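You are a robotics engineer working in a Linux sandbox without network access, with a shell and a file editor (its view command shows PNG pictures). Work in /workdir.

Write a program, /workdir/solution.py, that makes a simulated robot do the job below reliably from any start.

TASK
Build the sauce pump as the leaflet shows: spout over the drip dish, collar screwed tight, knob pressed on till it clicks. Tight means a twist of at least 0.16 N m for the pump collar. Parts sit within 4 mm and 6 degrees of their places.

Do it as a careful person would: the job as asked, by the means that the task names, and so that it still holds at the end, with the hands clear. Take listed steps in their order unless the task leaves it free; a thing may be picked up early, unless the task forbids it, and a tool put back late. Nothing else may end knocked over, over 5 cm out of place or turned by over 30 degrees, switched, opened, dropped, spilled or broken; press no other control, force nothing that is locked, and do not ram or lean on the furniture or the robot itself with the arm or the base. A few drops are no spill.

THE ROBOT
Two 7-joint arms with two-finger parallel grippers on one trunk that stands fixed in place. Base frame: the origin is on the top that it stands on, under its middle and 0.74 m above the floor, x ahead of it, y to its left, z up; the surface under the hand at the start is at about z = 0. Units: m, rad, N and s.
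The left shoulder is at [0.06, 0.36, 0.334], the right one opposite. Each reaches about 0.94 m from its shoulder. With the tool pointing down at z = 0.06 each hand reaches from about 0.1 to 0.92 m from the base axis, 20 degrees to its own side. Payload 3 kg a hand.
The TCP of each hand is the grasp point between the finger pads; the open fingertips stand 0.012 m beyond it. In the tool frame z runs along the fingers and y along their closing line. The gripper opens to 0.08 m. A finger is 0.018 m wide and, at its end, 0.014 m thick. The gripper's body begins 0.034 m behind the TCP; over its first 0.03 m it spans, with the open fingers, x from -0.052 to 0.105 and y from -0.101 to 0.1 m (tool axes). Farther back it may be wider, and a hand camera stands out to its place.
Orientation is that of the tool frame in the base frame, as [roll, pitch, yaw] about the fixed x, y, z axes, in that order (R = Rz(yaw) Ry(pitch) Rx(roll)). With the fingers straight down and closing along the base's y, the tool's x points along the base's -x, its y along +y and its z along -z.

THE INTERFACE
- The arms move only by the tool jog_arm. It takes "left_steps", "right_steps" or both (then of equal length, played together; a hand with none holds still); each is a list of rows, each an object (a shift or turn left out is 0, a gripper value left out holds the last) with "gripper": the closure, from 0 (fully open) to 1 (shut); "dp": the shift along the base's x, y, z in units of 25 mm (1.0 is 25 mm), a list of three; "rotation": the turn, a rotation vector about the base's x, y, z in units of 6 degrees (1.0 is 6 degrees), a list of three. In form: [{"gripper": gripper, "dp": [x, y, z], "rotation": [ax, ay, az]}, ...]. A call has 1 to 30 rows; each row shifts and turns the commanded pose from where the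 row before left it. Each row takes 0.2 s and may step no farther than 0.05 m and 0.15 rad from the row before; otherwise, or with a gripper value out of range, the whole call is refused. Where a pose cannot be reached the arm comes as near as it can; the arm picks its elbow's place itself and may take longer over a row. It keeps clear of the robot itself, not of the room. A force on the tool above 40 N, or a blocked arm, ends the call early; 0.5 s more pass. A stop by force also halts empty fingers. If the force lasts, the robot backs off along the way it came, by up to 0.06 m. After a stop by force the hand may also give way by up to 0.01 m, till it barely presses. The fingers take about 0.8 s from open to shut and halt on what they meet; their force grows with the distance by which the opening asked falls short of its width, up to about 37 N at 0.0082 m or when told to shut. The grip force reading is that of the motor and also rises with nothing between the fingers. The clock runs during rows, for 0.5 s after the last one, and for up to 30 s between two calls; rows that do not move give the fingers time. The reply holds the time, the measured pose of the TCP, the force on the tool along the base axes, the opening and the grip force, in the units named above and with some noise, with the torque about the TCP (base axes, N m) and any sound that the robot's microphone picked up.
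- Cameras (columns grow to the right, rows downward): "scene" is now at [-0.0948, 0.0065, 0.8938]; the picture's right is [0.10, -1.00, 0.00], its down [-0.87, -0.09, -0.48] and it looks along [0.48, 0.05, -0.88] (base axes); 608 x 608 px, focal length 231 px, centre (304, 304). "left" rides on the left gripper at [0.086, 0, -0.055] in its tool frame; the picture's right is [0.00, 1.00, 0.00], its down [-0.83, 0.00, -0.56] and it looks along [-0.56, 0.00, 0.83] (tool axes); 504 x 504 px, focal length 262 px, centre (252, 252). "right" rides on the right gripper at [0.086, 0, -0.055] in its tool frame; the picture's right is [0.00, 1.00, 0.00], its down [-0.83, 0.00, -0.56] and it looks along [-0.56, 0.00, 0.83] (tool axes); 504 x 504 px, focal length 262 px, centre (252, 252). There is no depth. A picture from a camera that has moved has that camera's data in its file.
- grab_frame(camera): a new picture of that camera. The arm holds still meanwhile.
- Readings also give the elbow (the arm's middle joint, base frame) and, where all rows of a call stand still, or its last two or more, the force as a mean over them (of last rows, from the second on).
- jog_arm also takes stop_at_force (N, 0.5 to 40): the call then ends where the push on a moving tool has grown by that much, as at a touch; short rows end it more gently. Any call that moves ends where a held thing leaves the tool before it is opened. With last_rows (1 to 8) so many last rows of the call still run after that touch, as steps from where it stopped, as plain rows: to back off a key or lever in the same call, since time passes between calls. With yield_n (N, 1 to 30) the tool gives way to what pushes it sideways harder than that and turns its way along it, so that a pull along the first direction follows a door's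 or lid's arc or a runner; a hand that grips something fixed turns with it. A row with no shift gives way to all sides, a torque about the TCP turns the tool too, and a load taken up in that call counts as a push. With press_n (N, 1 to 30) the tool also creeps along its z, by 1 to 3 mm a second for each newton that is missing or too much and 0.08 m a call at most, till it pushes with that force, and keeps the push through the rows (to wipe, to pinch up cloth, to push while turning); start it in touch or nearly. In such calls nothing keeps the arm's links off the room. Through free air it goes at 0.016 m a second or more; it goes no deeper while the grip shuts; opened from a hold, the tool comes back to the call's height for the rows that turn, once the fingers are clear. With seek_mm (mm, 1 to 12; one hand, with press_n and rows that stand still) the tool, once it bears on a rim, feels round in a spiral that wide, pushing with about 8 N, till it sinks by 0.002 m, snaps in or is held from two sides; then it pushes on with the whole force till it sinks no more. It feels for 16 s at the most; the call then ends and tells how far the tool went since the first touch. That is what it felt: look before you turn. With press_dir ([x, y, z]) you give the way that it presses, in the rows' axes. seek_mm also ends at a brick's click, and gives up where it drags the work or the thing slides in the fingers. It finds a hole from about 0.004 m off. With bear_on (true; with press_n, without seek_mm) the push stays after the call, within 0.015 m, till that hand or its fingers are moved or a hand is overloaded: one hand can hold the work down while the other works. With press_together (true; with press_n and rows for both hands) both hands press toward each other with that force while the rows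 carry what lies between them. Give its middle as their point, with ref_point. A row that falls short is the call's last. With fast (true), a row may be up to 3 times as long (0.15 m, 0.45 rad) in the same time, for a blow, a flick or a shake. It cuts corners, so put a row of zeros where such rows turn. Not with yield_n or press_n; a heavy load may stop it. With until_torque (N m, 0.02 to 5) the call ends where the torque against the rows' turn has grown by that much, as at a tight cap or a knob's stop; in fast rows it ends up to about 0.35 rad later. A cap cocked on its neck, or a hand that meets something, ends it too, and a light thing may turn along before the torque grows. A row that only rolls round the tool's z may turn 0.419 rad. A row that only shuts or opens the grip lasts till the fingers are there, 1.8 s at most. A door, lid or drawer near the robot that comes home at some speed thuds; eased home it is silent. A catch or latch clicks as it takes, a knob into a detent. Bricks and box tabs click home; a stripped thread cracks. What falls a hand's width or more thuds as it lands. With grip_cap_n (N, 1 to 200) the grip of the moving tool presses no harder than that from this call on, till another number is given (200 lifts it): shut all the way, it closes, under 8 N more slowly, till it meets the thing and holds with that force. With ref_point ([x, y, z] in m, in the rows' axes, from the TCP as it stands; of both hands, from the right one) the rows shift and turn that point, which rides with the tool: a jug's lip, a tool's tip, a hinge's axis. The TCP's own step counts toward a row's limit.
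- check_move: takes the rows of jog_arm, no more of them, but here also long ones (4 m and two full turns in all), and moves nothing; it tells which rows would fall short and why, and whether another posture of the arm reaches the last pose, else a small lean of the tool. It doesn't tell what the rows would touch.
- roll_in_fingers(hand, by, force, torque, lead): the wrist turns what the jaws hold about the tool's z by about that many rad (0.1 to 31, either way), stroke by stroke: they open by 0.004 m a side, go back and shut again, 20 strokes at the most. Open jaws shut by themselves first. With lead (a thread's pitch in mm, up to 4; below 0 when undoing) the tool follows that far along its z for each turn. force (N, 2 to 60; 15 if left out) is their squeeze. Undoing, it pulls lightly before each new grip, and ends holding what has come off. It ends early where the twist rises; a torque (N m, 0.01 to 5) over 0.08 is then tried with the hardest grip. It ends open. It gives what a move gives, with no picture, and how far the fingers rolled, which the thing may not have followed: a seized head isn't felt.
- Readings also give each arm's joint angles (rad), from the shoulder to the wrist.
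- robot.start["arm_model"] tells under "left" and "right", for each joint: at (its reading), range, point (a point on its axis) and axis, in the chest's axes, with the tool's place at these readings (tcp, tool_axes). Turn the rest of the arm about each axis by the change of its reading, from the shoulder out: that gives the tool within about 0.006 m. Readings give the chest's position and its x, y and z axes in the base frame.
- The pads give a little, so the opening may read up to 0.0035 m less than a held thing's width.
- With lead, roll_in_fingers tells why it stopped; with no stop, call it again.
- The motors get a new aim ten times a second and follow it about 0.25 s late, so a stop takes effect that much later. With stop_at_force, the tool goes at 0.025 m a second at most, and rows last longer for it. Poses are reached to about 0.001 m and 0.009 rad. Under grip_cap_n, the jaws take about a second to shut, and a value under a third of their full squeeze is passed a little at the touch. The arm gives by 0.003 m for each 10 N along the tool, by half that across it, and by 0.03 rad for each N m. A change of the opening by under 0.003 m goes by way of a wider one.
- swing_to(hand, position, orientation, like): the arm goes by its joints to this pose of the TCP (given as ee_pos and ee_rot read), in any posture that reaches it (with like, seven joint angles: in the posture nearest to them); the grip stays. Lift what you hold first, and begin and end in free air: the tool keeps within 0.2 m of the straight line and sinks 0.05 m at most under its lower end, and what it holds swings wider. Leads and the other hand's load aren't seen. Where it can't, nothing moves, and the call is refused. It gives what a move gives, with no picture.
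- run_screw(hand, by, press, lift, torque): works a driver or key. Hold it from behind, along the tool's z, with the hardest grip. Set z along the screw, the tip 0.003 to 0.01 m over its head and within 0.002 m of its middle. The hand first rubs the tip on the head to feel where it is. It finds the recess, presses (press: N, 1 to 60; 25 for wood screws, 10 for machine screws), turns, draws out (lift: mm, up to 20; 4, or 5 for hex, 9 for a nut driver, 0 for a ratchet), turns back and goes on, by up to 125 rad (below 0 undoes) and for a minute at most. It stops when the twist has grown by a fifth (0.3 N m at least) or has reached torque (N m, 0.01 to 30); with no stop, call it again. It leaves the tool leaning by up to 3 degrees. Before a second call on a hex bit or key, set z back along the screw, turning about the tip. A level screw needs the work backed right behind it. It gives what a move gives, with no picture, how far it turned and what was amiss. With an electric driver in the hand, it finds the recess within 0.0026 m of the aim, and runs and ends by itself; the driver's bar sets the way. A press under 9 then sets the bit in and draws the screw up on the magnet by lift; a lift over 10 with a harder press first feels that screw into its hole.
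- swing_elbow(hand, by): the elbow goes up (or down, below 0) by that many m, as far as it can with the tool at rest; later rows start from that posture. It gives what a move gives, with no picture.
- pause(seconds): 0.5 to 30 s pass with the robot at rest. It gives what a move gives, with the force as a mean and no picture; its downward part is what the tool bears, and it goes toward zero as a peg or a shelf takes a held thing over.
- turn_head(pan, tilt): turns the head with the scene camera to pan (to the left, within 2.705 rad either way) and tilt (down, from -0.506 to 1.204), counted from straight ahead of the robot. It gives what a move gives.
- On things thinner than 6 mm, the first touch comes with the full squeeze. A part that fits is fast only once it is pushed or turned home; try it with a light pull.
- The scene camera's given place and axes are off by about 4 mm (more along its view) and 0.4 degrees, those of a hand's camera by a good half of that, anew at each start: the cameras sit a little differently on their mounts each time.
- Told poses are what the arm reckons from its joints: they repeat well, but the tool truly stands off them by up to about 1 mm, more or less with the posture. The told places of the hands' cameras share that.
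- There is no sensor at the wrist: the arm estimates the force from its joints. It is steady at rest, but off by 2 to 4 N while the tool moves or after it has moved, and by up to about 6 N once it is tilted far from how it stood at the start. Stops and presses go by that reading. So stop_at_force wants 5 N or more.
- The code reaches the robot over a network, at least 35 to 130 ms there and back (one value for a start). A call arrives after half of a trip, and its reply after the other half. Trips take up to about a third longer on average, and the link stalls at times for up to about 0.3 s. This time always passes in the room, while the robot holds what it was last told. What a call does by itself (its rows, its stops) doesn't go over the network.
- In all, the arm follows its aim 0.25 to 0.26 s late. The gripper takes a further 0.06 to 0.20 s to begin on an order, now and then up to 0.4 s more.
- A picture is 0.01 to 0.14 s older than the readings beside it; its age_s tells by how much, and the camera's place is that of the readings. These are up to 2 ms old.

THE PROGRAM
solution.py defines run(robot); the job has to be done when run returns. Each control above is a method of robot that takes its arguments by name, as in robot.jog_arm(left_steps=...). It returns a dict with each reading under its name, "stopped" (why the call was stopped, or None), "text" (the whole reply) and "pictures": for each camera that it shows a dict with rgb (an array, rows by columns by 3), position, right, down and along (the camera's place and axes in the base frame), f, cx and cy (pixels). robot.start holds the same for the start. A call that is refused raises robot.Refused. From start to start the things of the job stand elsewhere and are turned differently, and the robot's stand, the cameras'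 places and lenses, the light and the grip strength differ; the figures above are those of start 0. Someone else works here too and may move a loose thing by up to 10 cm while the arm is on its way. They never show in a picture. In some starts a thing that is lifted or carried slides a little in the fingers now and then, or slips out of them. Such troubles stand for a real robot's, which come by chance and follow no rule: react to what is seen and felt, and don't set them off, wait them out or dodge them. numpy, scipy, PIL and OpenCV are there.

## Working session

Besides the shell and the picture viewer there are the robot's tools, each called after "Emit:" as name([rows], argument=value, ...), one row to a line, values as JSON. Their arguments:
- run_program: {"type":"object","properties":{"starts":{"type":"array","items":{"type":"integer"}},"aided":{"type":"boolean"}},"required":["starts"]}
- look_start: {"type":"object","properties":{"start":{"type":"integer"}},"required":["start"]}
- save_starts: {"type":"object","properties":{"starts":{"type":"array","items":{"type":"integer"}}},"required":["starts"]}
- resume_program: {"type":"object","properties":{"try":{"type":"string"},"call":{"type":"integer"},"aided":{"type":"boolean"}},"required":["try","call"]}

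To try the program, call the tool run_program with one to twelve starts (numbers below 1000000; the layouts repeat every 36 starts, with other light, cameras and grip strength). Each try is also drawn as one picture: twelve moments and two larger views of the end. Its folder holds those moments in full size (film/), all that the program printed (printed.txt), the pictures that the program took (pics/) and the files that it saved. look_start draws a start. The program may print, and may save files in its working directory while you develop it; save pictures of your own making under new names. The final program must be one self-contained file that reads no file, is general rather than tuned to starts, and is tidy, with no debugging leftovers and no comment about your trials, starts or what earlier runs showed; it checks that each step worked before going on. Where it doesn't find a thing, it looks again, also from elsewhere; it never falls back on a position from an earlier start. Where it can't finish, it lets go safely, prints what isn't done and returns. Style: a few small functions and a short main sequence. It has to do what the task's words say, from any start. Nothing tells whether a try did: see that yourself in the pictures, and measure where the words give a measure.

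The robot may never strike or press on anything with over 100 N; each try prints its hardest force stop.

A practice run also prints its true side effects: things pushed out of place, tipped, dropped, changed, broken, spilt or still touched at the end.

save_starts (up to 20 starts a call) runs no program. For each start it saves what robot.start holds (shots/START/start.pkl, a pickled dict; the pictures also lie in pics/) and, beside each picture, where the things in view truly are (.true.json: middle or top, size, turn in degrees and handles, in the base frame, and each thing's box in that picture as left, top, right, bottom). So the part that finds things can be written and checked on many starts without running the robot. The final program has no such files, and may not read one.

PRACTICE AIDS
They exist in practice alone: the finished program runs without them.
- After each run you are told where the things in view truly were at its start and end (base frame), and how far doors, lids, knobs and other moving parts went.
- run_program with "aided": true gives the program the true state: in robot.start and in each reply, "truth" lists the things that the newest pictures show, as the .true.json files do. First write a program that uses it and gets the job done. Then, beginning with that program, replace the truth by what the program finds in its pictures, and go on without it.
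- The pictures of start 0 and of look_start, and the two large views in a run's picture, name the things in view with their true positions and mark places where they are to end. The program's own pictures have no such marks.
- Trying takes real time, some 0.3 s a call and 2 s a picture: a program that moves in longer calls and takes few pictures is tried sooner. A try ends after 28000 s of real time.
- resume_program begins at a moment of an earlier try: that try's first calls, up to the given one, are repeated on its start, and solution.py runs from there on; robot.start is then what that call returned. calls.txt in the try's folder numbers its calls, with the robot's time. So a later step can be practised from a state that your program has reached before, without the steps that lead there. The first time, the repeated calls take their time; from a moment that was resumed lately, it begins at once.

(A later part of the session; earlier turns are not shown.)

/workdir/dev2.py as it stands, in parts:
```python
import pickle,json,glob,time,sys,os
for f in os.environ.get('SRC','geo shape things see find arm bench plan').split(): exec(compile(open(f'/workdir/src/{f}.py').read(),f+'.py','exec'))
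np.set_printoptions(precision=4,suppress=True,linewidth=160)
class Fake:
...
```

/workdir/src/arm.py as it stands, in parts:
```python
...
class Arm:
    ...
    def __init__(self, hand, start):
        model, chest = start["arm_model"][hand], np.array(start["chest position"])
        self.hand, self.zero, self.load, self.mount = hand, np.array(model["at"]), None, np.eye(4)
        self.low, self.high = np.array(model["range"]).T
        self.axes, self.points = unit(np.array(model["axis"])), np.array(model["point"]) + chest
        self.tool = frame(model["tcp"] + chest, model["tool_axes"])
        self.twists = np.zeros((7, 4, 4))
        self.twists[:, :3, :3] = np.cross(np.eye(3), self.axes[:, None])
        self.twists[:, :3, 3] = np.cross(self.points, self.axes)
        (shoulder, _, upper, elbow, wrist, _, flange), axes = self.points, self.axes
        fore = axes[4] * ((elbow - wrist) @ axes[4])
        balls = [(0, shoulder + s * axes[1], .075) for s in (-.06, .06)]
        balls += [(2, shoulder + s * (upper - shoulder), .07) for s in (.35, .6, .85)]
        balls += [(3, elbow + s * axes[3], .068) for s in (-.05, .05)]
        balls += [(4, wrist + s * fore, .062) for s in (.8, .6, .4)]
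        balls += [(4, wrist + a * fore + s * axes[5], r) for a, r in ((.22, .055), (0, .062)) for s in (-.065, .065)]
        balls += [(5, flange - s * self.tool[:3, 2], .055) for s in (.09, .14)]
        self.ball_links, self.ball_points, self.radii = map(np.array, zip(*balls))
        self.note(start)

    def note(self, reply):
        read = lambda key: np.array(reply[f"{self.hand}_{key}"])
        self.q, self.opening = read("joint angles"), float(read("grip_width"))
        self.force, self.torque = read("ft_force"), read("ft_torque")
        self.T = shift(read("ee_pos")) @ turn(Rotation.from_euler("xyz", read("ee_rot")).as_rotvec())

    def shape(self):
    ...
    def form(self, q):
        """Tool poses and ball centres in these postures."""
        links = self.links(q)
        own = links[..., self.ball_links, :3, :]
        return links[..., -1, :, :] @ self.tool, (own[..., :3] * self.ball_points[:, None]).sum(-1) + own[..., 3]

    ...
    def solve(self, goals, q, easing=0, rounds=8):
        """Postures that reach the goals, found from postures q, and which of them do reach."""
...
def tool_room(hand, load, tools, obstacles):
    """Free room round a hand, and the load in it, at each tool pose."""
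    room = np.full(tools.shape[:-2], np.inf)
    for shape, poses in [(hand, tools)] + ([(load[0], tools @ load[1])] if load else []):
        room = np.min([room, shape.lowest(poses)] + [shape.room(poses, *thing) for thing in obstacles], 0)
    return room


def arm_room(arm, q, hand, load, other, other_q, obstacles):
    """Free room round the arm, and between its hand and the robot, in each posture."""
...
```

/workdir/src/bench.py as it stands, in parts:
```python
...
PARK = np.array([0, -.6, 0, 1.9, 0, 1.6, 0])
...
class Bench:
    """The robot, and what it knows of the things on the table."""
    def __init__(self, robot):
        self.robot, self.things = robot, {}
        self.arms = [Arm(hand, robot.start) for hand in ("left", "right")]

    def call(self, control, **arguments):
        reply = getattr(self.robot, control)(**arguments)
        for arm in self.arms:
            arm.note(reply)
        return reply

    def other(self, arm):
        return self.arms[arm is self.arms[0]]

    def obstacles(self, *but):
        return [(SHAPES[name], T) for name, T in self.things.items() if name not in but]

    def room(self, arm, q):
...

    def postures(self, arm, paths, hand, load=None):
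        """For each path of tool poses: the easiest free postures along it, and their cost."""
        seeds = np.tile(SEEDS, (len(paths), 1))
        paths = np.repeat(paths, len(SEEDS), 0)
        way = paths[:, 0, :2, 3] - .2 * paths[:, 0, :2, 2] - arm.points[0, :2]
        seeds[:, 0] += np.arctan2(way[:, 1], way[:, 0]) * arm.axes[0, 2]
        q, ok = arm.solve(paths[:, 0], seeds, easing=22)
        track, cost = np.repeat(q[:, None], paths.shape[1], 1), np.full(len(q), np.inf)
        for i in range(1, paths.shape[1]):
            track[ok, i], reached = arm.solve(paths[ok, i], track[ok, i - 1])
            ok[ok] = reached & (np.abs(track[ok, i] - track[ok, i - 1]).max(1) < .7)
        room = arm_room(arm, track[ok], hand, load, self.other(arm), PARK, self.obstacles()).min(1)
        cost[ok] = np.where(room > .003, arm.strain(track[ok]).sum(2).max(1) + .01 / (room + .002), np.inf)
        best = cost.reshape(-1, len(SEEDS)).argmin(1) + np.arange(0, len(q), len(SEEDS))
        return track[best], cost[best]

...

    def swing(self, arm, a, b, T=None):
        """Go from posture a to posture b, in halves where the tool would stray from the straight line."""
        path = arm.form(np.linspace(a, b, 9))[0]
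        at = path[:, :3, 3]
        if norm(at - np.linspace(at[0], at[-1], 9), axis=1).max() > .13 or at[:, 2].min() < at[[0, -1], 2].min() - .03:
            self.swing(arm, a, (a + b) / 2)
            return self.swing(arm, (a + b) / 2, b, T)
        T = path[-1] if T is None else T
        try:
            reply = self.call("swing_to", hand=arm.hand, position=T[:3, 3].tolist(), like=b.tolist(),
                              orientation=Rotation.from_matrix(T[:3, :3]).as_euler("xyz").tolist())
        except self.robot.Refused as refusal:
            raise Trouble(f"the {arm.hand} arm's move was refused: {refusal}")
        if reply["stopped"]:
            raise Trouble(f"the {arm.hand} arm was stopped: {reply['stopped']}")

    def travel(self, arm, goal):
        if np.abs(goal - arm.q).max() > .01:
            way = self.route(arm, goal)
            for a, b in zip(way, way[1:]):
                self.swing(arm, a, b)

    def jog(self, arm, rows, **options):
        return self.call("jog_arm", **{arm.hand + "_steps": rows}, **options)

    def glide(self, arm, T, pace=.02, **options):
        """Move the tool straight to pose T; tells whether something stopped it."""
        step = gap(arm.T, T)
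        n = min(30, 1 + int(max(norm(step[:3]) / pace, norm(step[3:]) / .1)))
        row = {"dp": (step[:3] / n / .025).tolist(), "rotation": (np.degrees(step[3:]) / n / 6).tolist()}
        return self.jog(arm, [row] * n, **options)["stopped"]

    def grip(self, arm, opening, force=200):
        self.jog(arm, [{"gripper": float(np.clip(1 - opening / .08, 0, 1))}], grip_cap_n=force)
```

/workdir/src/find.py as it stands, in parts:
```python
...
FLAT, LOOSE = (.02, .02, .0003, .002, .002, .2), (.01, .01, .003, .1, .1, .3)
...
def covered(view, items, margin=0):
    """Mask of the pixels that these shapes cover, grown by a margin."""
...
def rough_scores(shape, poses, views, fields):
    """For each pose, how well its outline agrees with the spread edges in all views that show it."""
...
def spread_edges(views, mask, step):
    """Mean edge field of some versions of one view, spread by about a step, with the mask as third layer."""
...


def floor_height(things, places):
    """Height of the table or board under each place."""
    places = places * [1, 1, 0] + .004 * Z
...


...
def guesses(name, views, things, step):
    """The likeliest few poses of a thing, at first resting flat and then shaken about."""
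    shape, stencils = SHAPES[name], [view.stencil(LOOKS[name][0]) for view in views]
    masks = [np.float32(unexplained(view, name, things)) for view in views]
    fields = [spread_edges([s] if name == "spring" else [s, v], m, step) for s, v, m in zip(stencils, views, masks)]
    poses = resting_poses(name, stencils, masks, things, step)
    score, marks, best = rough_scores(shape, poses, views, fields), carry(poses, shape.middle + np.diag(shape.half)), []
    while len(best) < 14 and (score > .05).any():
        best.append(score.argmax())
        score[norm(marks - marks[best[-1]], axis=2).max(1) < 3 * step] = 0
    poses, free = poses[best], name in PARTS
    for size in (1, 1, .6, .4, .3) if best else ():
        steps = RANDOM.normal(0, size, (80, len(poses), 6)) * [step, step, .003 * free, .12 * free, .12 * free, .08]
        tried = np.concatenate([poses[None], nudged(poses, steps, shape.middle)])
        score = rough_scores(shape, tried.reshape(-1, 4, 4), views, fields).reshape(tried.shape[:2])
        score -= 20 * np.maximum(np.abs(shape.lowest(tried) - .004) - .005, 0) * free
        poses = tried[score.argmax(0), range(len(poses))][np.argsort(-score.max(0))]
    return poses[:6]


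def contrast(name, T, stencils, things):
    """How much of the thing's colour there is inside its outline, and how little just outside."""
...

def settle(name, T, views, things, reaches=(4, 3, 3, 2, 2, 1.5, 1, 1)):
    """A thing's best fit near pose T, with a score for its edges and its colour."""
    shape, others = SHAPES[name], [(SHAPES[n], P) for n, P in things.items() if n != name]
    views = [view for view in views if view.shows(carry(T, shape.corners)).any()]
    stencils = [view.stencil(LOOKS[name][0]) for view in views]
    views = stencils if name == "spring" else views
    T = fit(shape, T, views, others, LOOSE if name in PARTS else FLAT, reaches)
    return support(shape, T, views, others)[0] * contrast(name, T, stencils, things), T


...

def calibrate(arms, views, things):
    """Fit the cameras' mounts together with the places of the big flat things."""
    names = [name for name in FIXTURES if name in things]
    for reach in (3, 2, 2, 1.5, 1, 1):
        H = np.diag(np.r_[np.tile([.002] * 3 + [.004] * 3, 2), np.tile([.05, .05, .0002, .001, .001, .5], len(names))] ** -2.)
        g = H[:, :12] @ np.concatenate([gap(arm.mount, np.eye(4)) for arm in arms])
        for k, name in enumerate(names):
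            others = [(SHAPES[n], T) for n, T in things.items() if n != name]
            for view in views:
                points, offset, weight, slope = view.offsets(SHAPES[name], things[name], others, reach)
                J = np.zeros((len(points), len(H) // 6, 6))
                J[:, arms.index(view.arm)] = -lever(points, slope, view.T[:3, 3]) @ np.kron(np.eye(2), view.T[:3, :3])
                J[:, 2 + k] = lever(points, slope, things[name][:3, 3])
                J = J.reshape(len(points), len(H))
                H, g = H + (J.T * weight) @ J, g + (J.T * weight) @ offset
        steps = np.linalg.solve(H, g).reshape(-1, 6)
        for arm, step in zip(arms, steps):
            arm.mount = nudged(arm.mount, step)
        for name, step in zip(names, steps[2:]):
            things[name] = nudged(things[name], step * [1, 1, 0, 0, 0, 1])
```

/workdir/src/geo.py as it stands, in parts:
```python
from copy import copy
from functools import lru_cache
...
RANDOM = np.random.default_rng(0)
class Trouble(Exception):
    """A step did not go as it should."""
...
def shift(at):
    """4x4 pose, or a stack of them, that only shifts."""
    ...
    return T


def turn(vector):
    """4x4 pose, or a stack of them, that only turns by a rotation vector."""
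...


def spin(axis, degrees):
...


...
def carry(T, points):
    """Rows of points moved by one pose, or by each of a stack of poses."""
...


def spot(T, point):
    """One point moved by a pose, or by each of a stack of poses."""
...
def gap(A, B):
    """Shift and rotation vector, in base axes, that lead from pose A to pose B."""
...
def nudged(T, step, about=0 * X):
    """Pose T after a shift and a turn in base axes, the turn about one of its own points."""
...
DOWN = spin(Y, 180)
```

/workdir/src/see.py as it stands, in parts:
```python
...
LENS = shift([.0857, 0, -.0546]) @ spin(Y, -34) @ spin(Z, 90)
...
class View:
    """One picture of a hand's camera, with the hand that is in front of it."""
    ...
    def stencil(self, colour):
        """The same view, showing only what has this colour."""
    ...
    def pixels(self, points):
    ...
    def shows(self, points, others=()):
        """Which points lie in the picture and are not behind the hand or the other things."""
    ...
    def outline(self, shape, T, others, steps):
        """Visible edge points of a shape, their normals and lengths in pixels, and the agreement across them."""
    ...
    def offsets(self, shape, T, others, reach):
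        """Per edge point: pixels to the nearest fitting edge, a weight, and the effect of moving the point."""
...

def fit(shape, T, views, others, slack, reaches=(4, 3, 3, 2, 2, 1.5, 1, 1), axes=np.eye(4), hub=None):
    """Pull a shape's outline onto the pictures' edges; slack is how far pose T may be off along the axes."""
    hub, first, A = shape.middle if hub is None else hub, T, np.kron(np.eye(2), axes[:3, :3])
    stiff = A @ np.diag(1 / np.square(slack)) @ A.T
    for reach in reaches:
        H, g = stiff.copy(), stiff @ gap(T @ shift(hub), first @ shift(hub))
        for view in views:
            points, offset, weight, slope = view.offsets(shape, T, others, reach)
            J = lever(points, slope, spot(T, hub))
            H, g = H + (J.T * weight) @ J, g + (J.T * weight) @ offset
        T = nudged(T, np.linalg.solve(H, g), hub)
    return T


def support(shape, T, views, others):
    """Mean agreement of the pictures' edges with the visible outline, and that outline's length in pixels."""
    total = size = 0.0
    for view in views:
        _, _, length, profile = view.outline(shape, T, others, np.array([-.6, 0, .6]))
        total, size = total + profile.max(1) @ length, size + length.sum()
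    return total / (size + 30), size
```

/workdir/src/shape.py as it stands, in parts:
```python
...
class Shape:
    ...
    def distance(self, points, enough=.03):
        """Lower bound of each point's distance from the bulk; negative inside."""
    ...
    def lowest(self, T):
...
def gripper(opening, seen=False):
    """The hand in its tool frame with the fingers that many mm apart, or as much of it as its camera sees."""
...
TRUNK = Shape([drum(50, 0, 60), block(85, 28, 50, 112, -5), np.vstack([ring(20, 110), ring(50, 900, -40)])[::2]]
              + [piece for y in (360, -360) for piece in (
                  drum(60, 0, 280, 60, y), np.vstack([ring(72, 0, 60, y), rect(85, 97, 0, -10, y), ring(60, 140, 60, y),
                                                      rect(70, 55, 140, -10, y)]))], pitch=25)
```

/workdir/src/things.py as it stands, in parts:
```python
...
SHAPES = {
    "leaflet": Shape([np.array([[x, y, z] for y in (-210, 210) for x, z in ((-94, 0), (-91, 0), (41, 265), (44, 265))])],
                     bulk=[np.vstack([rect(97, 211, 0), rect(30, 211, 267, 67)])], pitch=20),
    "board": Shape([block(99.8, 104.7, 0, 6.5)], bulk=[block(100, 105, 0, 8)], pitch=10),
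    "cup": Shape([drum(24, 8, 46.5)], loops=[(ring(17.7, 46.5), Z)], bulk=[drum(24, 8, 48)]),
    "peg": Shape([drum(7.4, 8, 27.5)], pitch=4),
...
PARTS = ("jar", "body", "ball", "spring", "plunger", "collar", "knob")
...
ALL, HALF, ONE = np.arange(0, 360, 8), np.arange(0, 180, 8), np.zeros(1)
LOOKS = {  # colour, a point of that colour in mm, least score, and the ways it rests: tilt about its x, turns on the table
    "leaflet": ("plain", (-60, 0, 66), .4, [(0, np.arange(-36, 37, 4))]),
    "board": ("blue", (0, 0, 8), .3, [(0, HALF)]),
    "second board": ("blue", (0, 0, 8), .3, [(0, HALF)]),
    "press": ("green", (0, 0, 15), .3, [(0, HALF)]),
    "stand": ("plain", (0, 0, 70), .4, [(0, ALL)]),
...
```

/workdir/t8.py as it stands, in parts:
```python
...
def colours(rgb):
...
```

```bash
cd /workdir && python3 - <<'E'
s=open('src/find.py').read()
a=s.index('def settle'); b=s.index('def calibrate')
s=s[:a]+'''def telling(name, views):
    """The versions of the views whose edges tell most about the thing."""
    return [view.stencil(LOOKS[name][0]) for view in views] if name == "spring" else views


def hiding(things, *but):
    return [(SHAPES[name], T) for name, T in things.items() if name not in but]


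def rating(name, T, views, things):
    """How well a thing at pose T explains the pictures' edges and colours."""
    views = [view for view in views if view.shows(carry(T, SHAPES[name].corners)).any()]
    edges = support(SHAPES[name], T, telling(name, views), hiding(things, name))
    return edges * contrast(name, T, [view.stencil(LOOKS[name][0]) for view in views], things)


def rested(name, T, things):
    """The pose set down on the table or a board, if it is close to that."""
    shape = SHAPES[name]
    T = shift(spot(T, shape.middle) - shape.middle) if name == "ball" else T
    corners = carry(T, shape.corners)
    air = (corners[:, 2] - floor_height(things, corners)).min()
    return shift(-Z * air) @ T if name in PARTS and abs(air) < .005 else T


def search(name, views, things):
    """Poses at which the thing may be, the likeliest first."""
    shape, step, found = SHAPES[name], np.clip(SHAPES[name].radius / 13, .004, .016), []
    for T in guesses(name, views, things, step):
        near = [view for view in views if view.shows(carry(T, shape.corners)).any()]
        T = fit(shape, T, telling(name, near), hiding(things, name), LOOSE if name in PARTS else FLAT, 2 + 300 * step)
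        score = rating(name, T, near, things)
        if score > LOOKS[name][2]:
            found.append((score * len(near) ** (.5 * (name == "ball")), rested(name, T, things)))
    return [T for _, T in sorted(found, key=lambda f: -f[0])]


def refit(name, T, views, things, tight, loose, axes=np.eye(4), hub=None):
    """Fit a thing that should be at pose T; a pose farther off is taken only where it fits clearly better."""
    shape, views, others = SHAPES[name], telling(name, views), hiding(things, name)
    hub = shape.middle if hub is None else hub
    steps = RANDOM.normal(0, 1, (4000, 6)) * RANDOM.uniform(.2, 2, (4000, 1)) * loose
    tried = nudged(T, steps @ np.kron(np.eye(2), axes[:3, :3]).T, hub)
    fields = [spread_edges([view], np.float32(~covered(view, view.screens, 1)), .006) for view in views]
    starts = [(T, tight), (T, loose)] + [(P, loose) for P in tried[np.argsort(-rough_scores(shape, tried, views, fields))[:6]]]
    fits = [fit(shape, P, views, others, slack, 5, axes, hub) for P, slack in starts]
    return fits[np.argmax([support(shape, P, views, others) + .04 * (P is fits[0]) for P in fits])]


'''+s[b:]
s=s.replace("others = [(SHAPES[n], T) for n, T in things.items() if n != name]\n            for view in views:\n                points, offset, weight, slope = view.offsets(SHAPES[name], things[name], others, reach)","for view in views:\n                points, offset, weight, slope = view.offsets(SHAPES[name], things[name], hiding(things, name), reach)")
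s=s.replace('fields = [spread_edges([s] if name == "spring" else [s, v], m, step) for s, v, m in zip(stencils, views, masks)]','fields = [spread_edges(pair, m, step) for *pair, m in zip(stencils, telling(name, views), masks)]')
open('src/find.py','w').write(s)

s=open('src/see.py').read()
s=s.replace("slack, reaches=(4, 3, 3, 2, 2, 1.5, 1, 1), axes","slack, first_reach, axes").replace("for reach in reaches:","for reach in np.geomspace(first_reach, 1, 8):")
s=s.replace('''visible outline, and that outline's length in pixels."""''','''visible outline."""''').replace("return total / (size + 30), size","return total / (size + 30)")
open('src/see.py','w').write(s)

s=open('src/arm.py').read()
s=s.replace("""np.array(model["at"]), None, np.eye(4)
""","""np.array(model["at"]), None, np.eye(4)
        self.bias = np.zeros(6)
""")
s=s.replace("""        self.force, self.torque = read("ft_force"), read("ft_torque")
        self.T = shift(read("ee_pos")) @ turn(Rotation.from_euler("xyz", read("ee_rot")).as_rotvec())
""","""        self.told = shift(read("ee_pos")) @ turn(Rotation.from_euler("xyz", read("ee_rot")).as_rotvec())

    @property
    def T(self):
        \"\"\"The tool's pose, made to agree with the place of its camera.\"\"\"
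        return nudged(self.told, self.bias)
""")
s=s.replace("[(load[0], tools @ load[1])]","[(SHAPES[load.name], tools @ load.pose)]")
open('src/arm.py','w').write(s)

s=open('src/bench.py').read()
s=s.replace("""        self.robot, self.things = robot, {}
""","""        self.robot, self.things, self.built, self.empty, self.heard, self.mishaps = robot, {}, [], [], "", 0
""")
s=s.replace("""            arm.note(reply)
        return reply
""","""            arm.note(reply)
        self.heard += str(reply.get("heard", ""))
        return reply

    def look(self, arm):
        view = View(self.robot.grab_frame(camera=arm.hand)["pictures"][arm.hand], arm)
        arm.bias = gap(arm.told, view.tool)
        return view
""")
s=s.replace("""    def obstacles(self, *but):
        return [(SHAPES[name], T) for name, T in self.things.items() if name not in but]
""","""    def obstacles(self, *but):
        return placed(self.things, *but)
""")
s=s.replace("def postures(self, arm, paths, hand, load=None):","def postures(self, arm, paths, load=None):").replace("room = arm_room(arm, track[ok], hand, load,","room = arm_room(arm, track[ok], gripper(60), load,")
s=s.replace("def swing(self, arm, a, b, T=None):","def swing(self, arm, a, b):").replace("(a + b) / 2, b, T)","(a + b) / 2, b)").replace("T = path[-1] if T is None else T","T = path[-1]")
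open('src/bench.py','w').write(s)
s=open('src/find.py').read().replace("hiding(","placed(")
open('src/find.py','w').write(s)
s=open('src/geo.py').read().replace("from copy import copy","from collections import namedtuple\nfrom copy import copy")
open('src/geo.py','w').write(s)
E
cat > src/plan.py <<'E'


# ---------------------------------------------------------------- planning

Grip = namedtuple("Grip", "name pose width")  # a part's pose in the tool frame, and its width there in mm
Grasp = namedtuple("Grasp", "tool grip opening cost")
ROUND, TILTS = np.arange(0, 360, 15), np.arange(-180, 180, 15)
GRIPS = {  # grip point and width in mm, turns of the closing line about the part's axis, cost
    "jar": [((0, 0, 104), 58, (0, 180), 0)] + [((x, 0, 105), 3, (90, 270), 2) for x in (-58, 58)],
    "body": [((0, 0, 130), 35, ROUND, 0)],
    "ball": [((0, 0, 8), 16, ROUND, 0)],
    "spring": [((0, 0, 65), 26, ROUND, 0)],
    "plunger": [((0, 0, 82), 12, ROUND, 0), ((0, 0, 72), 12, ROUND, .3)],
    "collar": [((0, 0, 16.5), 46, ROUND, 0), ((0, 0, 10), 46, ROUND, .2)],
    "knob": [((0, 0, 20), 38, ROUND, 0)],
}


def backed(tools, distances, way=None):
    """Each tool pose drawn back by the distances, along its own axis or along a way in base axes."""
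    steps = np.array(distances)[:, None]
    return tools[:, None] @ shift(-Z * steps) if way is None else shift(way * steps) @ tools[:, None]


def free_grasps(bench, tools, width):
    """For each tool pose: the least rise and widest opening that let the hand come in freely, and their cost."""
    left = np.arange(len(tools))
    for extra, rise in ((e, r) for e in (18, 10) for r in (0, .002, .004, .006, .008, .01)):
        tried, hand = shift(Z * rise) @ tools[left], gripper(min(80, width + extra))
        room = tool_room(hand, None, tried, bench.obstacles())
        free = room > .0015
        room[free] = tool_room(hand, None, backed(tried[free], [.005, .012, .022, .035, .05, .07]), bench.obstacles()).min(1)
        free &= room > .003
        for k in np.flatnonzero(free):
            yield left[k], tried[k], min(80, width + extra), 40 * rise + 4 / extra + .003 / room[k]
        left = left[~free]


def grasps(bench, name):
    """The ways to take hold of a part where it is."""
    ends = [np.eye(4), spin(X, 180) @ shift(-.075 * Z)] if name == "spring" else [np.eye(4)]
    for P, (point, width, turns, cost) in ((bench.things[name] @ end, grip) for end in ends for grip in GRIPS[name]):
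        level = np.degrees(np.arctan2(P[2, 1], P[2, 0])) if turns is ROUND else 0
        phi, theta = (a.ravel() for a in np.meshgrid(np.add(turns, level), TILTS))
        tools = P @ shift(np.divide(point, 1000)) @ spin(Z, phi) @ spin(Y, theta) @ DOWN @ shift(-.0025 * Z)
        costs = cost + np.sin(np.radians(theta) / 2) ** 2 * 3 + (theta > 15) * .5 + 1 + tools[:, 2, 2] + 2 * np.abs(tools[:, 2, 1])
        keep = np.flatnonzero((tools[:, 2, 2] < -.45) & (np.abs(tools[:, 2, 1]) < .45))
        for k, tool, opening, price in free_grasps(bench, tools[keep], width):
            yield Grasp(tool, Grip(name, inv(tool) @ P, width), opening, costs[keep[k]] + price + RANDOM.random() * bench.mishaps)


def set_down(bench, arm, grip, goals, rise):
    """The cheapest way to lower a held part onto one of the goal poses: its cost, that goal and the posture above it."""
    tools = goals @ inv(grip.pose)
    paths = np.concatenate([backed(tools, [rise, rise / 2, 0], Z), backed(tools, [.035, .07])], 1)
    keep = np.flatnonzero(tools[:, 2, 2] < .05)
    keep = keep[tool_room(gripper(min(80, grip.width + 10)), None, paths[keep], bench.obstacles(grip.name)).min(1) > .0004]
    keep = keep[tool_room(gripper(grip.width), grip, paths[keep, 0], bench.obstacles(grip.name)) > .005][:48]
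    if not len(keep):
        return np.inf, None, None
    track, cost = bench.postures(arm, paths[keep], grip)
    return cost.min(), goals[keep[cost.argmin()]], track[cost.argmin(), 0]


def choose(bench, name, goals, rise):
    """The cheapest arm, grasp and posture with which a part can also be set down at a goal, or None."""
    found = [g for g in grasps(bench, name) if ((goals @ inv(g.grip.pose))[:, 2, 2] < .05).any()]
    tools, options = np.array([g.tool for g in found]).reshape(-1, 4, 4), []
    paths = np.concatenate([backed(tools, [0, .035, .07]), backed(tools, [.03, .06], Z)], 1)
    for arm in bench.arms if found else ():
        track, cost = bench.postures(arm, paths)
        options += [(c + g.cost, arm, g, q[2]) for c, g, q in zip(cost, found, track) if c < np.inf]
    least, best = np.inf, None
    for cost, arm, grasp, posture in sorted(options, key=lambda option: option[0]):
        if cost + .4 > least:
            break
        cost += set_down(bench, arm, grasp.grip, goals, rise)[0]
        if cost < least:
            least, best = cost, (arm, grasp, posture)
    return best


def clearings(bench, name, tilt):
    """Poses just over free parts of the table, in which a part leans by that many degrees."""
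    shape = SHAPES[name]
    places = np.mgrid[.14:.54:.02, -.42:.44:.02, 0:1].T.reshape(-1, 3)
    around = [*bench.obstacles(name), (TRUNK, np.eye(4))]
    room = np.min([s.distance(carry(inv(T), places + z * Z), .2) for s, T in around for z in (.004, .05)], 0)
    merit, chosen = np.minimum(room, .09) - .05 * norm(places - [.35, 0, 0], axis=1), []
    while len(chosen) < 3:
        chosen.append(places[merit.argmax()])
        merit[norm(places - chosen[-1], axis=1) < .08] = -1
    attitudes = spin(X, tilt) @ spin(Z, ROUND if tilt else ONE) @ shift(-shape.middle)
    attitudes = shift(Z * (.0005 - shape.lowest(attitudes))[:, None]) @ attitudes
    poses = (shift(np.array(chosen))[:, None, None] @ spin(Z, ROUND[::2])[:, None] @ attitudes).reshape(-1, 4, 4)
    return poses[np.min([shape.room(poses, *thing) for thing in around], 0) > .008]
E
cat > src/job.py <<'E'


# ---------------------------------------------------------------- looking round

VANTAGES = [((.42, .25, .36), 120, 15), ((.33, -.08, .34), 80, 10), ((.25, .18, .36), 0, 30), ((.33, .44, .34), -80, 15)]


def park(bench):
    for arm in sorted(bench.arms, key=lambda arm: -norm(arm.q - PARK)):
        bench.travel(arm, PARK)


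def survey(bench, wander):
    """Pictures of the whole table from both hands, from the usual vantages or from others."""
    views = []
    park(bench)
    bench.things["unseen"] = np.eye(4)
    try:
        for arm, side in zip(bench.arms, (1, -1)):
            bench.grip(arm, .08)
            for eye, azimuth, lean in VANTAGES:
                eye = np.multiply(eye, [1, side, 1]) + wander * RANDOM.uniform(-1, 1, (8, 3)) * [.1, .1, .02]
                attitude = spin(Z, side * azimuth + wander * RANDOM.uniform(-70, 70, 8)) @ spin(Y, lean) @ DOWN
                track, cost = bench.postures(arm, (shift(eye) @ attitude @ shift(-LENS[:3, 3]))[:, None])
                if cost.min() < np.inf:
                    bench.travel(arm, track[cost.argmin(), 0])
                    views.append(bench.look(arm))
            bench.travel(arm, PARK)
    finally:
        del bench.things["unseen"]
    return views


def take_stock(bench, needed):
    """Find what stands on the table, looking again from elsewhere until the stand and the needed part are found."""
    views, things = [], bench.things
    for wander in (0, 1, 1):
        views += survey(bench, wander or bench.mishaps > 1)
        names = [name for name in LOOKS if name not in bench.built and (name in PARTS or name not in things)]
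        for name in names:
            things.pop(name, None)
        for name in names:
            misled = lambda T: sum(n == name and norm(T[:3, 3] - at) < .015 for n, at in bench.empty)
            found = sorted(search(name, views, things), key=misled)
            if found:
                things[name] = found[0]
            if found and name == "stand":
                calibrate(bench.arms, views, things)
        if needed in things and "stand" in things:
            return
    raise Trouble(f"the {needed if 'stand' in things else 'stand'} can't be found")


def sight(bench, name, views):
    """Fit a loose part afresh from close by; one that isn't there any more is forgotten."""
    old = bench.things.pop(name)
    T = refit(name, old, views, bench.things, (.003, .003, .0007, .03, .03, .08), (.008, .008, .002, .1, .1, .2))
    if rating(name, T, views, bench.things) < LOOKS[name][2] * 1.1:
        bench.empty.append((name, old[:3, 3]))
        raise Trouble(f"the {name} isn't where it was")
    bench.things[name] = rested(name, T, bench.things) if name == "ball" else T


def sight_built(bench, name, views):
    """Fit the stand, or a part that is built in, afresh from close by."""
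    lean = .02 if name == "plunger" else .004
    bench.things[name] = refit(name, bench.things[name], views, in_view(bench), (.002, .002, .001, lean, lean, .03),
                               (.003, .003, .002, 2 * lean, 2 * lean, .05), hub=0 * X)


def in_view(bench):
    """The things on the table together with what the hands hold."""
    return {**bench.things, **{arm.load.name: arm.T @ arm.load.pose for arm in bench.arms if arm.load}}


def holds(arm):
    return bool(arm.load) and -5 < 1000 * arm.opening - arm.load.width < 3


def sight_load(bench, arm):
    """See how the part sits in the fingers; gives the picture."""
    view, (name, pose, _) = bench.look(arm), arm.load
    T = refit(name, arm.T @ pose, [view], bench.things, (.001, .0007, .001, .01, .02, .03),
              (.004, .0007, .005, .015, .15, .04), arm.T, inv(pose)[:3, 3])
    if not holds(arm) or support(SHAPES[name], T, telling(name, [view]), []) < .12:
        arm.load = None
        raise Trouble(f"the {name} isn't in the fingers")
    arm.load = arm.load._replace(pose=inv(arm.T) @ T)
    return view


# ---------------------------------------------------------------- handling

def move(bench, arm, T, force=15):
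    """Glide through what should be free air."""
    stopped = bench.glide(arm, T, stop_at_force=force)
    if stopped:
        raise Trouble(f"the {arm.hand} hand was {stopped}")


def let_go(bench, arm):
    """Open the fingers a little and draw back."""
    bench.grip(arm, arm.opening + .011)
    arm.load = None
    bench.glide(arm, arm.T @ shift(-.07 * Z), stop_at_force=20)


def approach(bench, name, goals, rise):
    """Bring an open hand in front of a part; gives the arm and the grasp, or None if no grasp serves the goals."""
    for _ in range(4):
        plan = choose(bench, name, goals, rise)
        if not plan:
            return None
        (arm, grasp, posture), before = plan, bench.things[name]
        bench.travel(bench.other(arm), PARK)
        bench.grip(arm, grasp.opening / 1000)
        bench.travel(arm, posture)
        sight(bench, name, [bench.look(arm)])
        tool = bench.things[name] @ inv(before) @ grasp.tool
        if norm(gap(grasp.tool, tool) / [.004, .004, .004, .08, .08, .08]) < 1:
            tool = shift(Z * max(0, .0012 - gripper(grasp.opening).lowest(tool))) @ tool
            return arm, grasp._replace(tool=tool)
    raise Trouble(f"the {name} doesn't keep its place")


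def pick(bench, name, goals, rise):
    """Take up a part so that it can go to one of the goals; gives the arm, or None if no grasp serves them."""
    arm, grasp = approach(bench, name, goals, rise) or (None, None)
    if arm:
        move(bench, arm, grasp.tool @ shift(-.055 * Z))
        bench.glide(arm, grasp.tool, stop_at_force=10)
        if norm(gap(arm.T, grasp.tool)[:3]) > .003:
            raise Trouble(f"the hand is blocked on its way to the {name}")
        bench.grip(arm, 0, 12 if name == "spring" else 200)
        arm.load = grasp.grip
        if not holds(arm):
            arm.load = None
            raise Trouble(f"the fingers missed the {name}")
        del bench.things[name]
        sight_load(bench, arm)
        move(bench, arm, shift(.06 * Z) @ arm.T, 25)
    return arm


def hover(bench, arm, goals, rise):
    """Carry the held part above the handiest of the goal poses; gives that goal."""
    sight_load(bench, arm)
    cost, goal, posture = set_down(bench, arm, arm.load, goals, rise)
    if cost == np.inf:
        raise Trouble(f"the {arm.load.name} can't be set down as it is held")
    bench.travel(arm, posture)
    return goal


def put_aside(bench, arm, tilts=(0, 60, 75, 90)):
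    """Set the held part on a free piece of the table, as upright as its grip allows."""
    name = arm.load.name
    options = (clearings(bench, name, tilt) for tilt in tilts)
    goals = next((goals for goals in options if set_down(bench, arm, arm.load, goals, .05)[0] < np.inf), np.zeros((0, 4, 4)))
    goal = hover(bench, arm, goals, .05)
    sight_load(bench, arm)
    move(bench, arm, shift(.03 * Z) @ goal @ inv(arm.load.pose))
    bench.glide(arm, shift(-.001 * Z) @ goal @ inv(arm.load.pose), stop_at_force=6)
    bench.things[name] = arm.T @ arm.load.pose
    let_go(bench, arm)


def rearrange(bench, name):
    """Lay a part down more upright or in a handier place."""
    lean = np.degrees(np.arccos(np.clip(bench.things[name][2, 2], -1, 1)))
    for tilt in (0, 60, 75, 90):
        arm = (tilt == 0 or tilt < lean - 20) and pick(bench, name, clearings(bench, name, tilt), .05)
        if arm:
            put_aside(bench, arm)
            return bench.things.pop(name)
    del bench.things[name]
    raise Trouble(f"no hand can take hold of the {name}")


# ---------------------------------------------------------------- building

Seat = namedtuple("Seat", "stages release rest turns")
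SEATS = {  # heights in mm over the stand's foot: where a part is lined up with what, is let go, and comes to rest
    "stand": Seat([], 0, 0, ONE),
    "jar": Seat([("stand", 125), ("stand", 107)], 15, 15, (0, 180)),
    "body": Seat([("jar", 150), ("jar", 43)], 27, 27, ONE),
    "ball": Seat([("body", 195), ("body", 178)], 171, 30, ROUND),
    "spring": Seat([("body", 190), ("body", 173)], 118, 35, ROUND),
    "plunger": Seat([("body", 190), ("body", 173)], 110, 110, ROUND),
    "collar": Seat([("plunger", 236), ("plunger", 219), ("body", 173)], 162, 162, ROUND),
    "knob": Seat([("plunger", 236), ("plunger", 219)], 202, 202, ROUND),
}


def seat(bench, host, height, turns=0):
    """Upright poses at that height in line with the top of the host."""
    T, top = bench.things[host], SHAPES[host].corners[:, 2].max()
    at = spot(T, top * Z) + Z * ((height - SEATS[host].rest) / 1000 - top)
    return shift(at) @ spin(Z, np.degrees(np.arctan2(T[1, 0], T[0, 0])) + np.array(turns))


def targets(bench, name):
    """The poses in which a part may be let go, and how far above them it is first lined up."""
    stages, release, _, turns = SEATS[name]
    return seat(bench, stages[-1][0], release, turns), (stages[0][1] - release) / 1000


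def line_up(bench, arm, host, height):
    """The tool pose that holds the part over its host at that height."""
    tools = seat(bench, host, height, SEATS[arm.load.name].turns) @ inv(arm.load.pose)
    return tools[norm(gap(arm.T, tools)[:, 3:], axis=1).argmin()]


def lower(bench, arm, T, feel):
    """Lower the tool to pose T, if asked feeling round a rim in the way; tells whether it got there."""
    bench.glide(arm, shift(-.001 * Z) @ T, stop_at_force=8)
    if feel and arm.T[2, 3] > T[2, 3] + .0025:
        bench.jog(arm, [{}] * 2, press_n=8, press_dir=[0, 0, -1], seek_mm=4)
        bench.glide(arm, shift(Z * (T[2, 3] - arm.T[2, 3] - .001)) @ arm.T, stop_at_force=8)
    return arm.T[2, 3] < T[2, 3] + .0025


def descend(bench, arm, feel):
    """Bring the held part from above into its seat, looking again at each stage; tells whether it got there."""
    (stages, release, _, _), views = SEATS[arm.load.name], []
    for k, (host, height) in enumerate(stages):
        for again in range(1 + (k > 0)):
            views.append(sight_load(bench, arm))
            sight_built(bench, host, views)
            T = line_up(bench, arm, host, height)
            if norm(gap(arm.T, T)[3:]) > .25:
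                return False
    return True
E
echo ok
```

```text
ok
```

```bash
cd /workdir && grep -h dict_keys runs/018_start7/printed.txt; python3 - <<'E'
s=open('src/job.py').read()
a=s.index('def in_view'); b=s.index('# ---------------------------------------------------------------- handling')
s=s[:a]+'''def sight_load(bench, arm):
    """See how the part sits in the fingers; gives the view."""
    view, (name, pose, width) = bench.look(arm), arm.load
    T = refit(name, arm.T @ pose, [view], bench.things, (.001, .0007, .001, .01, .02, .03),
              (.004, .0007, .005, .015, .15, .04), arm.T, inv(pose)[:3, 3])
    if arm.opening < .004 and (width > 4 or support(SHAPES[name], T, [view], []) < .25):
        arm.load = None
        raise Trouble(f"the {name} has slipped out of the fingers")
    arm.load = arm.load._replace(pose=inv(arm.T) @ T)
    view.screens.append((SHAPES[name], T))
    return view


'''+s[b:]
s=s.replace("views, in_view(bench), ","views, bench.things, ")
s=s.replace('''        arm.load = grasp.grip
        if not holds(arm):
            arm.load = None
            raise Trouble(f"the fingers missed the {name}")
        del bench.things[name]
        sight_load(bench, arm)
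        move(bench, arm, shift(.06 * Z) @ arm.T, 25)
''','''        if not -5 < 1000 * arm.opening - grasp.grip.width < 3:
            raise Trouble(f"the fingers missed the {name}")
        arm.load, way = grasp.grip, gap(bench.things.pop(name), goals[0])
        sight_load(bench, arm)
        move(bench, arm, shift(Z * (way[2] + rise if norm(way[:2]) < .02 else .06)) @ arm.T, 25)
''')
s=s.replace('''    bench.things[name] = arm.T @ arm.load.pose
    let_go(bench, arm)
''','''    let_go(bench, arm)
    if goal[2, 2] > .99:
        bench.things[name] = goal
''')
s=s.replace('''            put_aside(bench, arm)
            return bench.things.pop(name)
''','''            return put_aside(bench, arm)
''').replace("def put_aside(bench, arm, tilts=(0, 60, 75, 90)):","def put_aside(bench, arm):").replace("for tilt in tilts)","for tilt in LEANS)").replace("for tilt in (0, 60, 75, 90):","for tilt in LEANS:")
s=s.replace("def move(bench","LEANS = (0, 60, 75, 90)\n\n\ndef move(bench")
a=s.index('def descend')
s=s[:a]+'''def descend(bench, arm, feel):
    """Bring the held part from above into its seat, looking again at each stage; tells whether it got there."""
    (stages, release, _, _), views = SEATS[arm.load.name], []
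    for (host, height), (_, below) in zip(stages, stages[1:] + [(None, release)]):
        views.append(sight_load(bench, arm))
        sight_built(bench, host, views)
        T = line_up(bench, arm, host, height)
        if norm(gap(arm.T, T)[3:]) > .25:
            return False
        move(bench, arm, T)
        if not lower(bench, arm, line_up(bench, arm, host, below), feel):
            return False
    return True


def clicked(bench, arm):
    """Press the knob on; tells whether its click was heard."""
    bench.jog(arm, [{}] * 5, press_n=10, press_dir=[0, 0, -1])
    return "snap" in bench.heard or "click" in bench.heard


def insert(bench, arm):
    """Put the held part into its seat, drawing it back and lining it up anew where it doesn't go in."""
    name = arm.load.name
    for attempt in range(4):
        hover(bench, arm, *targets(bench, name))
        bench.heard = ""
        if descend(bench, arm, attempt > 0) and (name != "knob" or clicked(bench, arm)):
            return
        move(bench, arm, shift(Z * (SEATS[name].stages[0][1] / 1000 - (arm.T @ arm.load.pose)[2, 3])) @ arm.T, 25)
    raise Trouble(f"the {name} doesn't go in")


def confirm(bench, arm, name, height):
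    """See that a part that was let go sits in its place."""
    place = bench.things[name] = seat(bench, SEATS[name].stages[-1][0], height)
    if name in ("ball", "spring"):
        return
    view = bench.look(arm)
    sight_built(bench, name, [view])
    if support(SHAPES[name], bench.things[name], [view], bench.obstacles(name)) < .2:
        del bench.things[name]
        raise Trouble(f"the {name} isn't seen in its place")
    off = gap(place, bench.things[name])
    if norm(off[:3]) > .004 or norm(off[3:]) > .1:
        raise Trouble(f"the {name} sits {1000 * norm(off[:3]):.0f} mm and {np.degrees(norm(off[3:])):.0f} degrees off its place")


def install(bench, name):
    """Find a part, take it up and build it in, laying it down in between where that is the only way."""
    for _ in range(4):
        if name not in bench.things or "stand" not in bench.things:
            take_stock(bench, name)
        arm = pick(bench, name, *targets(bench, name))
        if arm:
            insert(bench, arm)
            let_go(bench, arm)
            return confirm(bench, arm, name, SEATS[name].rest)
        rearrange(bench, name)
    raise Trouble(f"the {name} can't be held so that it goes in")


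def straddle(bench):
    """Bring an open, upright hand down round the collar as far as the plunger's rod allows; gives the arm."""
    above = lambda: seat(bench, "body", 181, ROUND) @ DOWN
    plans = [(arm, *bench.postures(arm, backed(above(), [0, .035, .07]))) for arm in bench.arms]
    arm, track, cost = min(plans, key=lambda plan: plan[2].min() - .2 * norm(plan[0].q - PARK))
    if cost.min() == np.inf:
        raise Trouble("no hand reaches the collar from above")
    bench.travel(bench.other(arm), PARK)
    bench.grip(arm, .058)
    bench.travel(arm, track[cost.argmin(), -1])
    for height in (.045, .005):
        sight_built(bench, "body", [bench.look(arm)])
        T = above()[norm(gap(arm.T, above())[:, 3:], axis=1).argmin()]
        move(bench, arm, shift(Z * max(height, arm.T[2, 3] - T[2, 3] - .01)) @ T)
        move(bench, arm, shift(Z * height) @ T)
    bench.glide(arm, shift(-.005 * Z) @ T, pace=.001, stop_at_force=5)
    move(bench, arm, shift(.0005 * Z) @ arm.T)
    return arm


def roll(bench, arm, angle, pace, **options):
    """Turn the tool about its own axis; gives how far it turned and whether it was stopped."""
    before, n = arm.q[6], min(30, 1 + int(abs(angle) / pace))
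    rows = [{"rotation": (arm.told[:3, 2] * np.degrees(angle) / n / 6).tolist()}] * n
    stopped = bench.jog(arm, rows, **options)["stopped"]
    return arm.q[6] - before, stopped


def screw(bench, arm, angle):
    """Turn the collar by strokes, at most by that angle; gives how far it went and whether the twist rose."""
    first, last = (arm.low[6] + .45, arm.high[6] - .45)[::1 if angle > 0 else -1]
    turned = 0
    while abs(turned) < abs(angle):
        bench.grip(arm, .056)
        roll(bench, arm, first - arm.q[6], .4)
        bench.grip(arm, 0)
        if not .041 < arm.opening < .049:
            raise Trouble("the fingers missed the collar")
        part, stopped = roll(bench, arm, last - arm.q[6], .2, until_torque=.2 if angle > 0 else .8)
        turned += part
        if stopped:
            return turned, True
    return turned, False


def tighten(bench, name):
    """Screw the collar down until the twist has risen well over what is asked; one that binds early is undone."""
    arm = straddle(bench)
    turned, tight = screw(bench, arm, 11 * np.pi)
    if tight:
        bench.grip(arm, .056)
        roll(bench, arm, min(0, arm.high[6] - 1.2 - arm.q[6]), .4)
        bench.grip(arm, 0)
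        tight = "torque" in str(roll(bench, arm, .7, .04, until_torque=.3)[1])
    let_go(bench, arm)
    if not tight:
        raise Trouble("the collar doesn't get tight")
    try:
        confirm(bench, arm, name, 154)
    except Trouble:
        bench.things[name] = seat(bench, "body", 162)
        screw(bench, straddle(bench), -turned)
        raise


# ---------------------------------------------------------------- the job

def recover(bench):
    """After a mishap: put down what is held and draw the hands out of the clutter."""
    for arm in bench.arms:
        try:
            if arm.load:
                put_aside(bench, arm)
        except Trouble:
            if arm.load:
                bench.glide(arm, shift(-Z * (tool_room(arm.shape(), arm.load, arm.T[None], [])[0] + .001)) @ arm.T, stop_at_force=6)
        if arm.load or bench.room(arm, arm.q[None]) < .015:
            let_go(bench, arm)


def persist(bench, step, name):
    """Try a step until it has worked."""
    for bench.mishaps in range(8):
        try:
            return step(bench, name)
        except Trouble as trouble:
            print(f"Mishap: {trouble}.")
            recover(bench)
    raise Trouble(f"could not {step.__name__} the {name}")


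def raise_hands(bench):
    rows = {f"{arm.hand}_steps": [{"dp": [0, 0, (.4 - arm.T[2, 3]) / .025 / 6]}] * 6 for arm in bench.arms}
    bench.call("jog_arm", **rows)


def run(robot):
    bench = Bench(robot)
    steps = [(install, name) for name in PARTS[:-1]] + [(tighten, "collar"), (install, "knob")]
    raise_hands(bench)
    try:
        while steps:
            persist(bench, *steps[0])
            bench.built.append(steps.pop(0)[1])
        park(bench)
    except Trouble as trouble:
        print(f"Stopped: {trouble}. Not done: " + (", ".join(f"{step.__name__} {name}" for step, name in steps) or "parking the arms"))
'''
s=s.replace('''    views = []
    park(bench)
    bench.things["unseen"] = np.eye(4)
    try:
''','''    views = []
    if bench.things:
        park(bench)
    bench.things["unseen"] = np.eye(4)
    try:
        park(bench)
''')
open('src/job.py','w').write(s)
s=open('src/bench.py').read()
s=s.replace('''self.heard += str(reply.get("heard", ""))''','''self.heard += "".join(line for line in reply["text"].splitlines() if line.startswith("heard"))''')
open('src/bench.py','w').write(s)
s=open('dev2.py').read().replace("bench plan'","bench plan job'")
open('dev2.py','w').write(s)
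E
cat > ev2.py <<'E'
# offline planner test on the fitted worlds with a teleporting robot
import os; os.environ['OMP_NUM_THREADS']=os.environ['OPENBLAS_NUM_THREADS']='1'
exec(open('dev2.py').read()); cv2.setNumThreads(1)
NS=[0]
def swing(self,arm,a,b): arm.q=b; arm.told=arm.form(b)[0]; NS[0]+=1
Bench.swing=swing
def tele(arm,T): q,ok=arm.solve(T[None],arm.q[None],rounds=15); arm.q=q[0]; arm.told=T; return ok[0]
def deg(c): return round(float(np.degrees(np.arccos(np.clip(c,-1,1)))))
for i in map(int,sys.argv[1:]):
    b=Bench(Fake(i)); W,M=pickle.load(open(f'fits/{i}.pkl','rb')); out=[]; t0=time.time()
    for a in b.arms: tele(a,shift(Z*(.4-a.T[2,3]))@a.T)
    b.look=lambda arm: 1; b.grip=lambda arm,o,f=0: setattr(arm,'opening',min(o,.08))
    NS[0]=0; V=survey(b,0); out.append(f'views {len(V)} sw {NS[0]} {time.time()-t0:.0f}s')
    b.things.update({n:rested(n,T,W) for n,T in W.items()})
    for n in PARTS:
        t1=time.time(); NS[0]=0
        try:
            for rep in range(3):
                goals,rise=targets(b,n); plan=choose(b,n,goals,rise); relay=False
                if not plan:
                    lean=deg(b.things[n][2,2]); relay=True
                    for tilt in LEANS:
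                        if tilt==0 or tilt<lean-20:
                            goals,rise=clearings(b,n,tilt),.05; plan=choose(b,n,goals,rise)
                            if plan: break
                    out.append(f'{n}:RELAY{lean}>{tilt if plan else None}')
                    if not plan: break
                a,g,q=plan; b.travel(b.other(a),PARK); a.opening=g.opening/1000; b.travel(a,q); tele(a,g.tool); a.opening=g.grip.width/1000
                a.load=g.grip; del b.things[n]; tele(a,shift(.06*Z)@a.T)
                c,goal,q2=set_down(b,a,a.load,goals,rise); b.travel(a,q2); T=goal@inv(g.grip.pose); tele(a,T); a.load=None; a.opening+=.01; tele(a,T@shift(-.07*Z))
                out.append(f"{n[:2]}:{a.hand[0]} {deg(-g.tool[2,2])}>{deg(-T[2,2])*int(np.sign(T[2,0]+1e-6))} c{g.cost:.1f}+{c:.1f} s{NS[0]}"+(f' {time.time()-t1:.0f}s' if time.time()-t1>8 else ''))
                if not relay: break
                b.things[n]=goal
        except Trouble as e: out.append(f'{n}:TROUBLE {e}'); [swing(b,a,0,PARK) for a in b.arms]; [setattr(a,'load',None) for a in b.arms]
        b.things[n]=seat(b,SEATS[n].stages[-1][0],SEATS[n].rest)
    print(i,f'{time.time()-t0:.0f}s',' | '.join(out),flush=True)
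E
timeout 500 python3 ev2.py 7 0
```

```text
dict_keys(['stopped', 'text', 't', 'left_ee_pos', 'left_ee_rot', 'left_ft_force', 'left_ft_torque', 'left_grip_width', 'left_grasp_force', 'left_joint angles', 'left_elbow', 'right_ee_pos', 'right_ee_rot', 'right_ft_force', 'right_ft_torque', 'right_grip_width', 'right_grasp_force', 'right_joint angles', 'right_elbow', "left joints allow a turn about the tool's z of", 'chest position', 'chest axes', 'head pan, tilt', 'truth', 'pictures'])
7 30s views 8 sw 14 0s | ja:l 15>15 c0.7+0.5 s3 | bo:r 1>0 c0.5+0.3 s4 | ba:r 0>0 c0.8+0.3 s4 | sp:l 11>15 c0.6+0.3 s5 | pl:l 30>-30 c0.9+0.5 s3 | co:l 16>-15 c0.6+0.6 s4 9s | kn:l 14>15 c0.6+0.3 s2
0 28s views 8 sw 14 0s | ja:l 18>15 c1.0+0.6 s3 | body:RELAY79>0 | bo:r 11>-90 c2.2+1.0 s5 | bo:l 60>-60 c1.9+1.6 s10 8s | ba:r 15>-15 c1.1+0.4 s4 | sp:r 2>0 c0.6+0.3 s3 | pl:r 5>-90 c2.3+0.9 s4 | co:l 5>-15 c0.6+0.6 s5 | knob:TROUBLE no free way for the left arm
```

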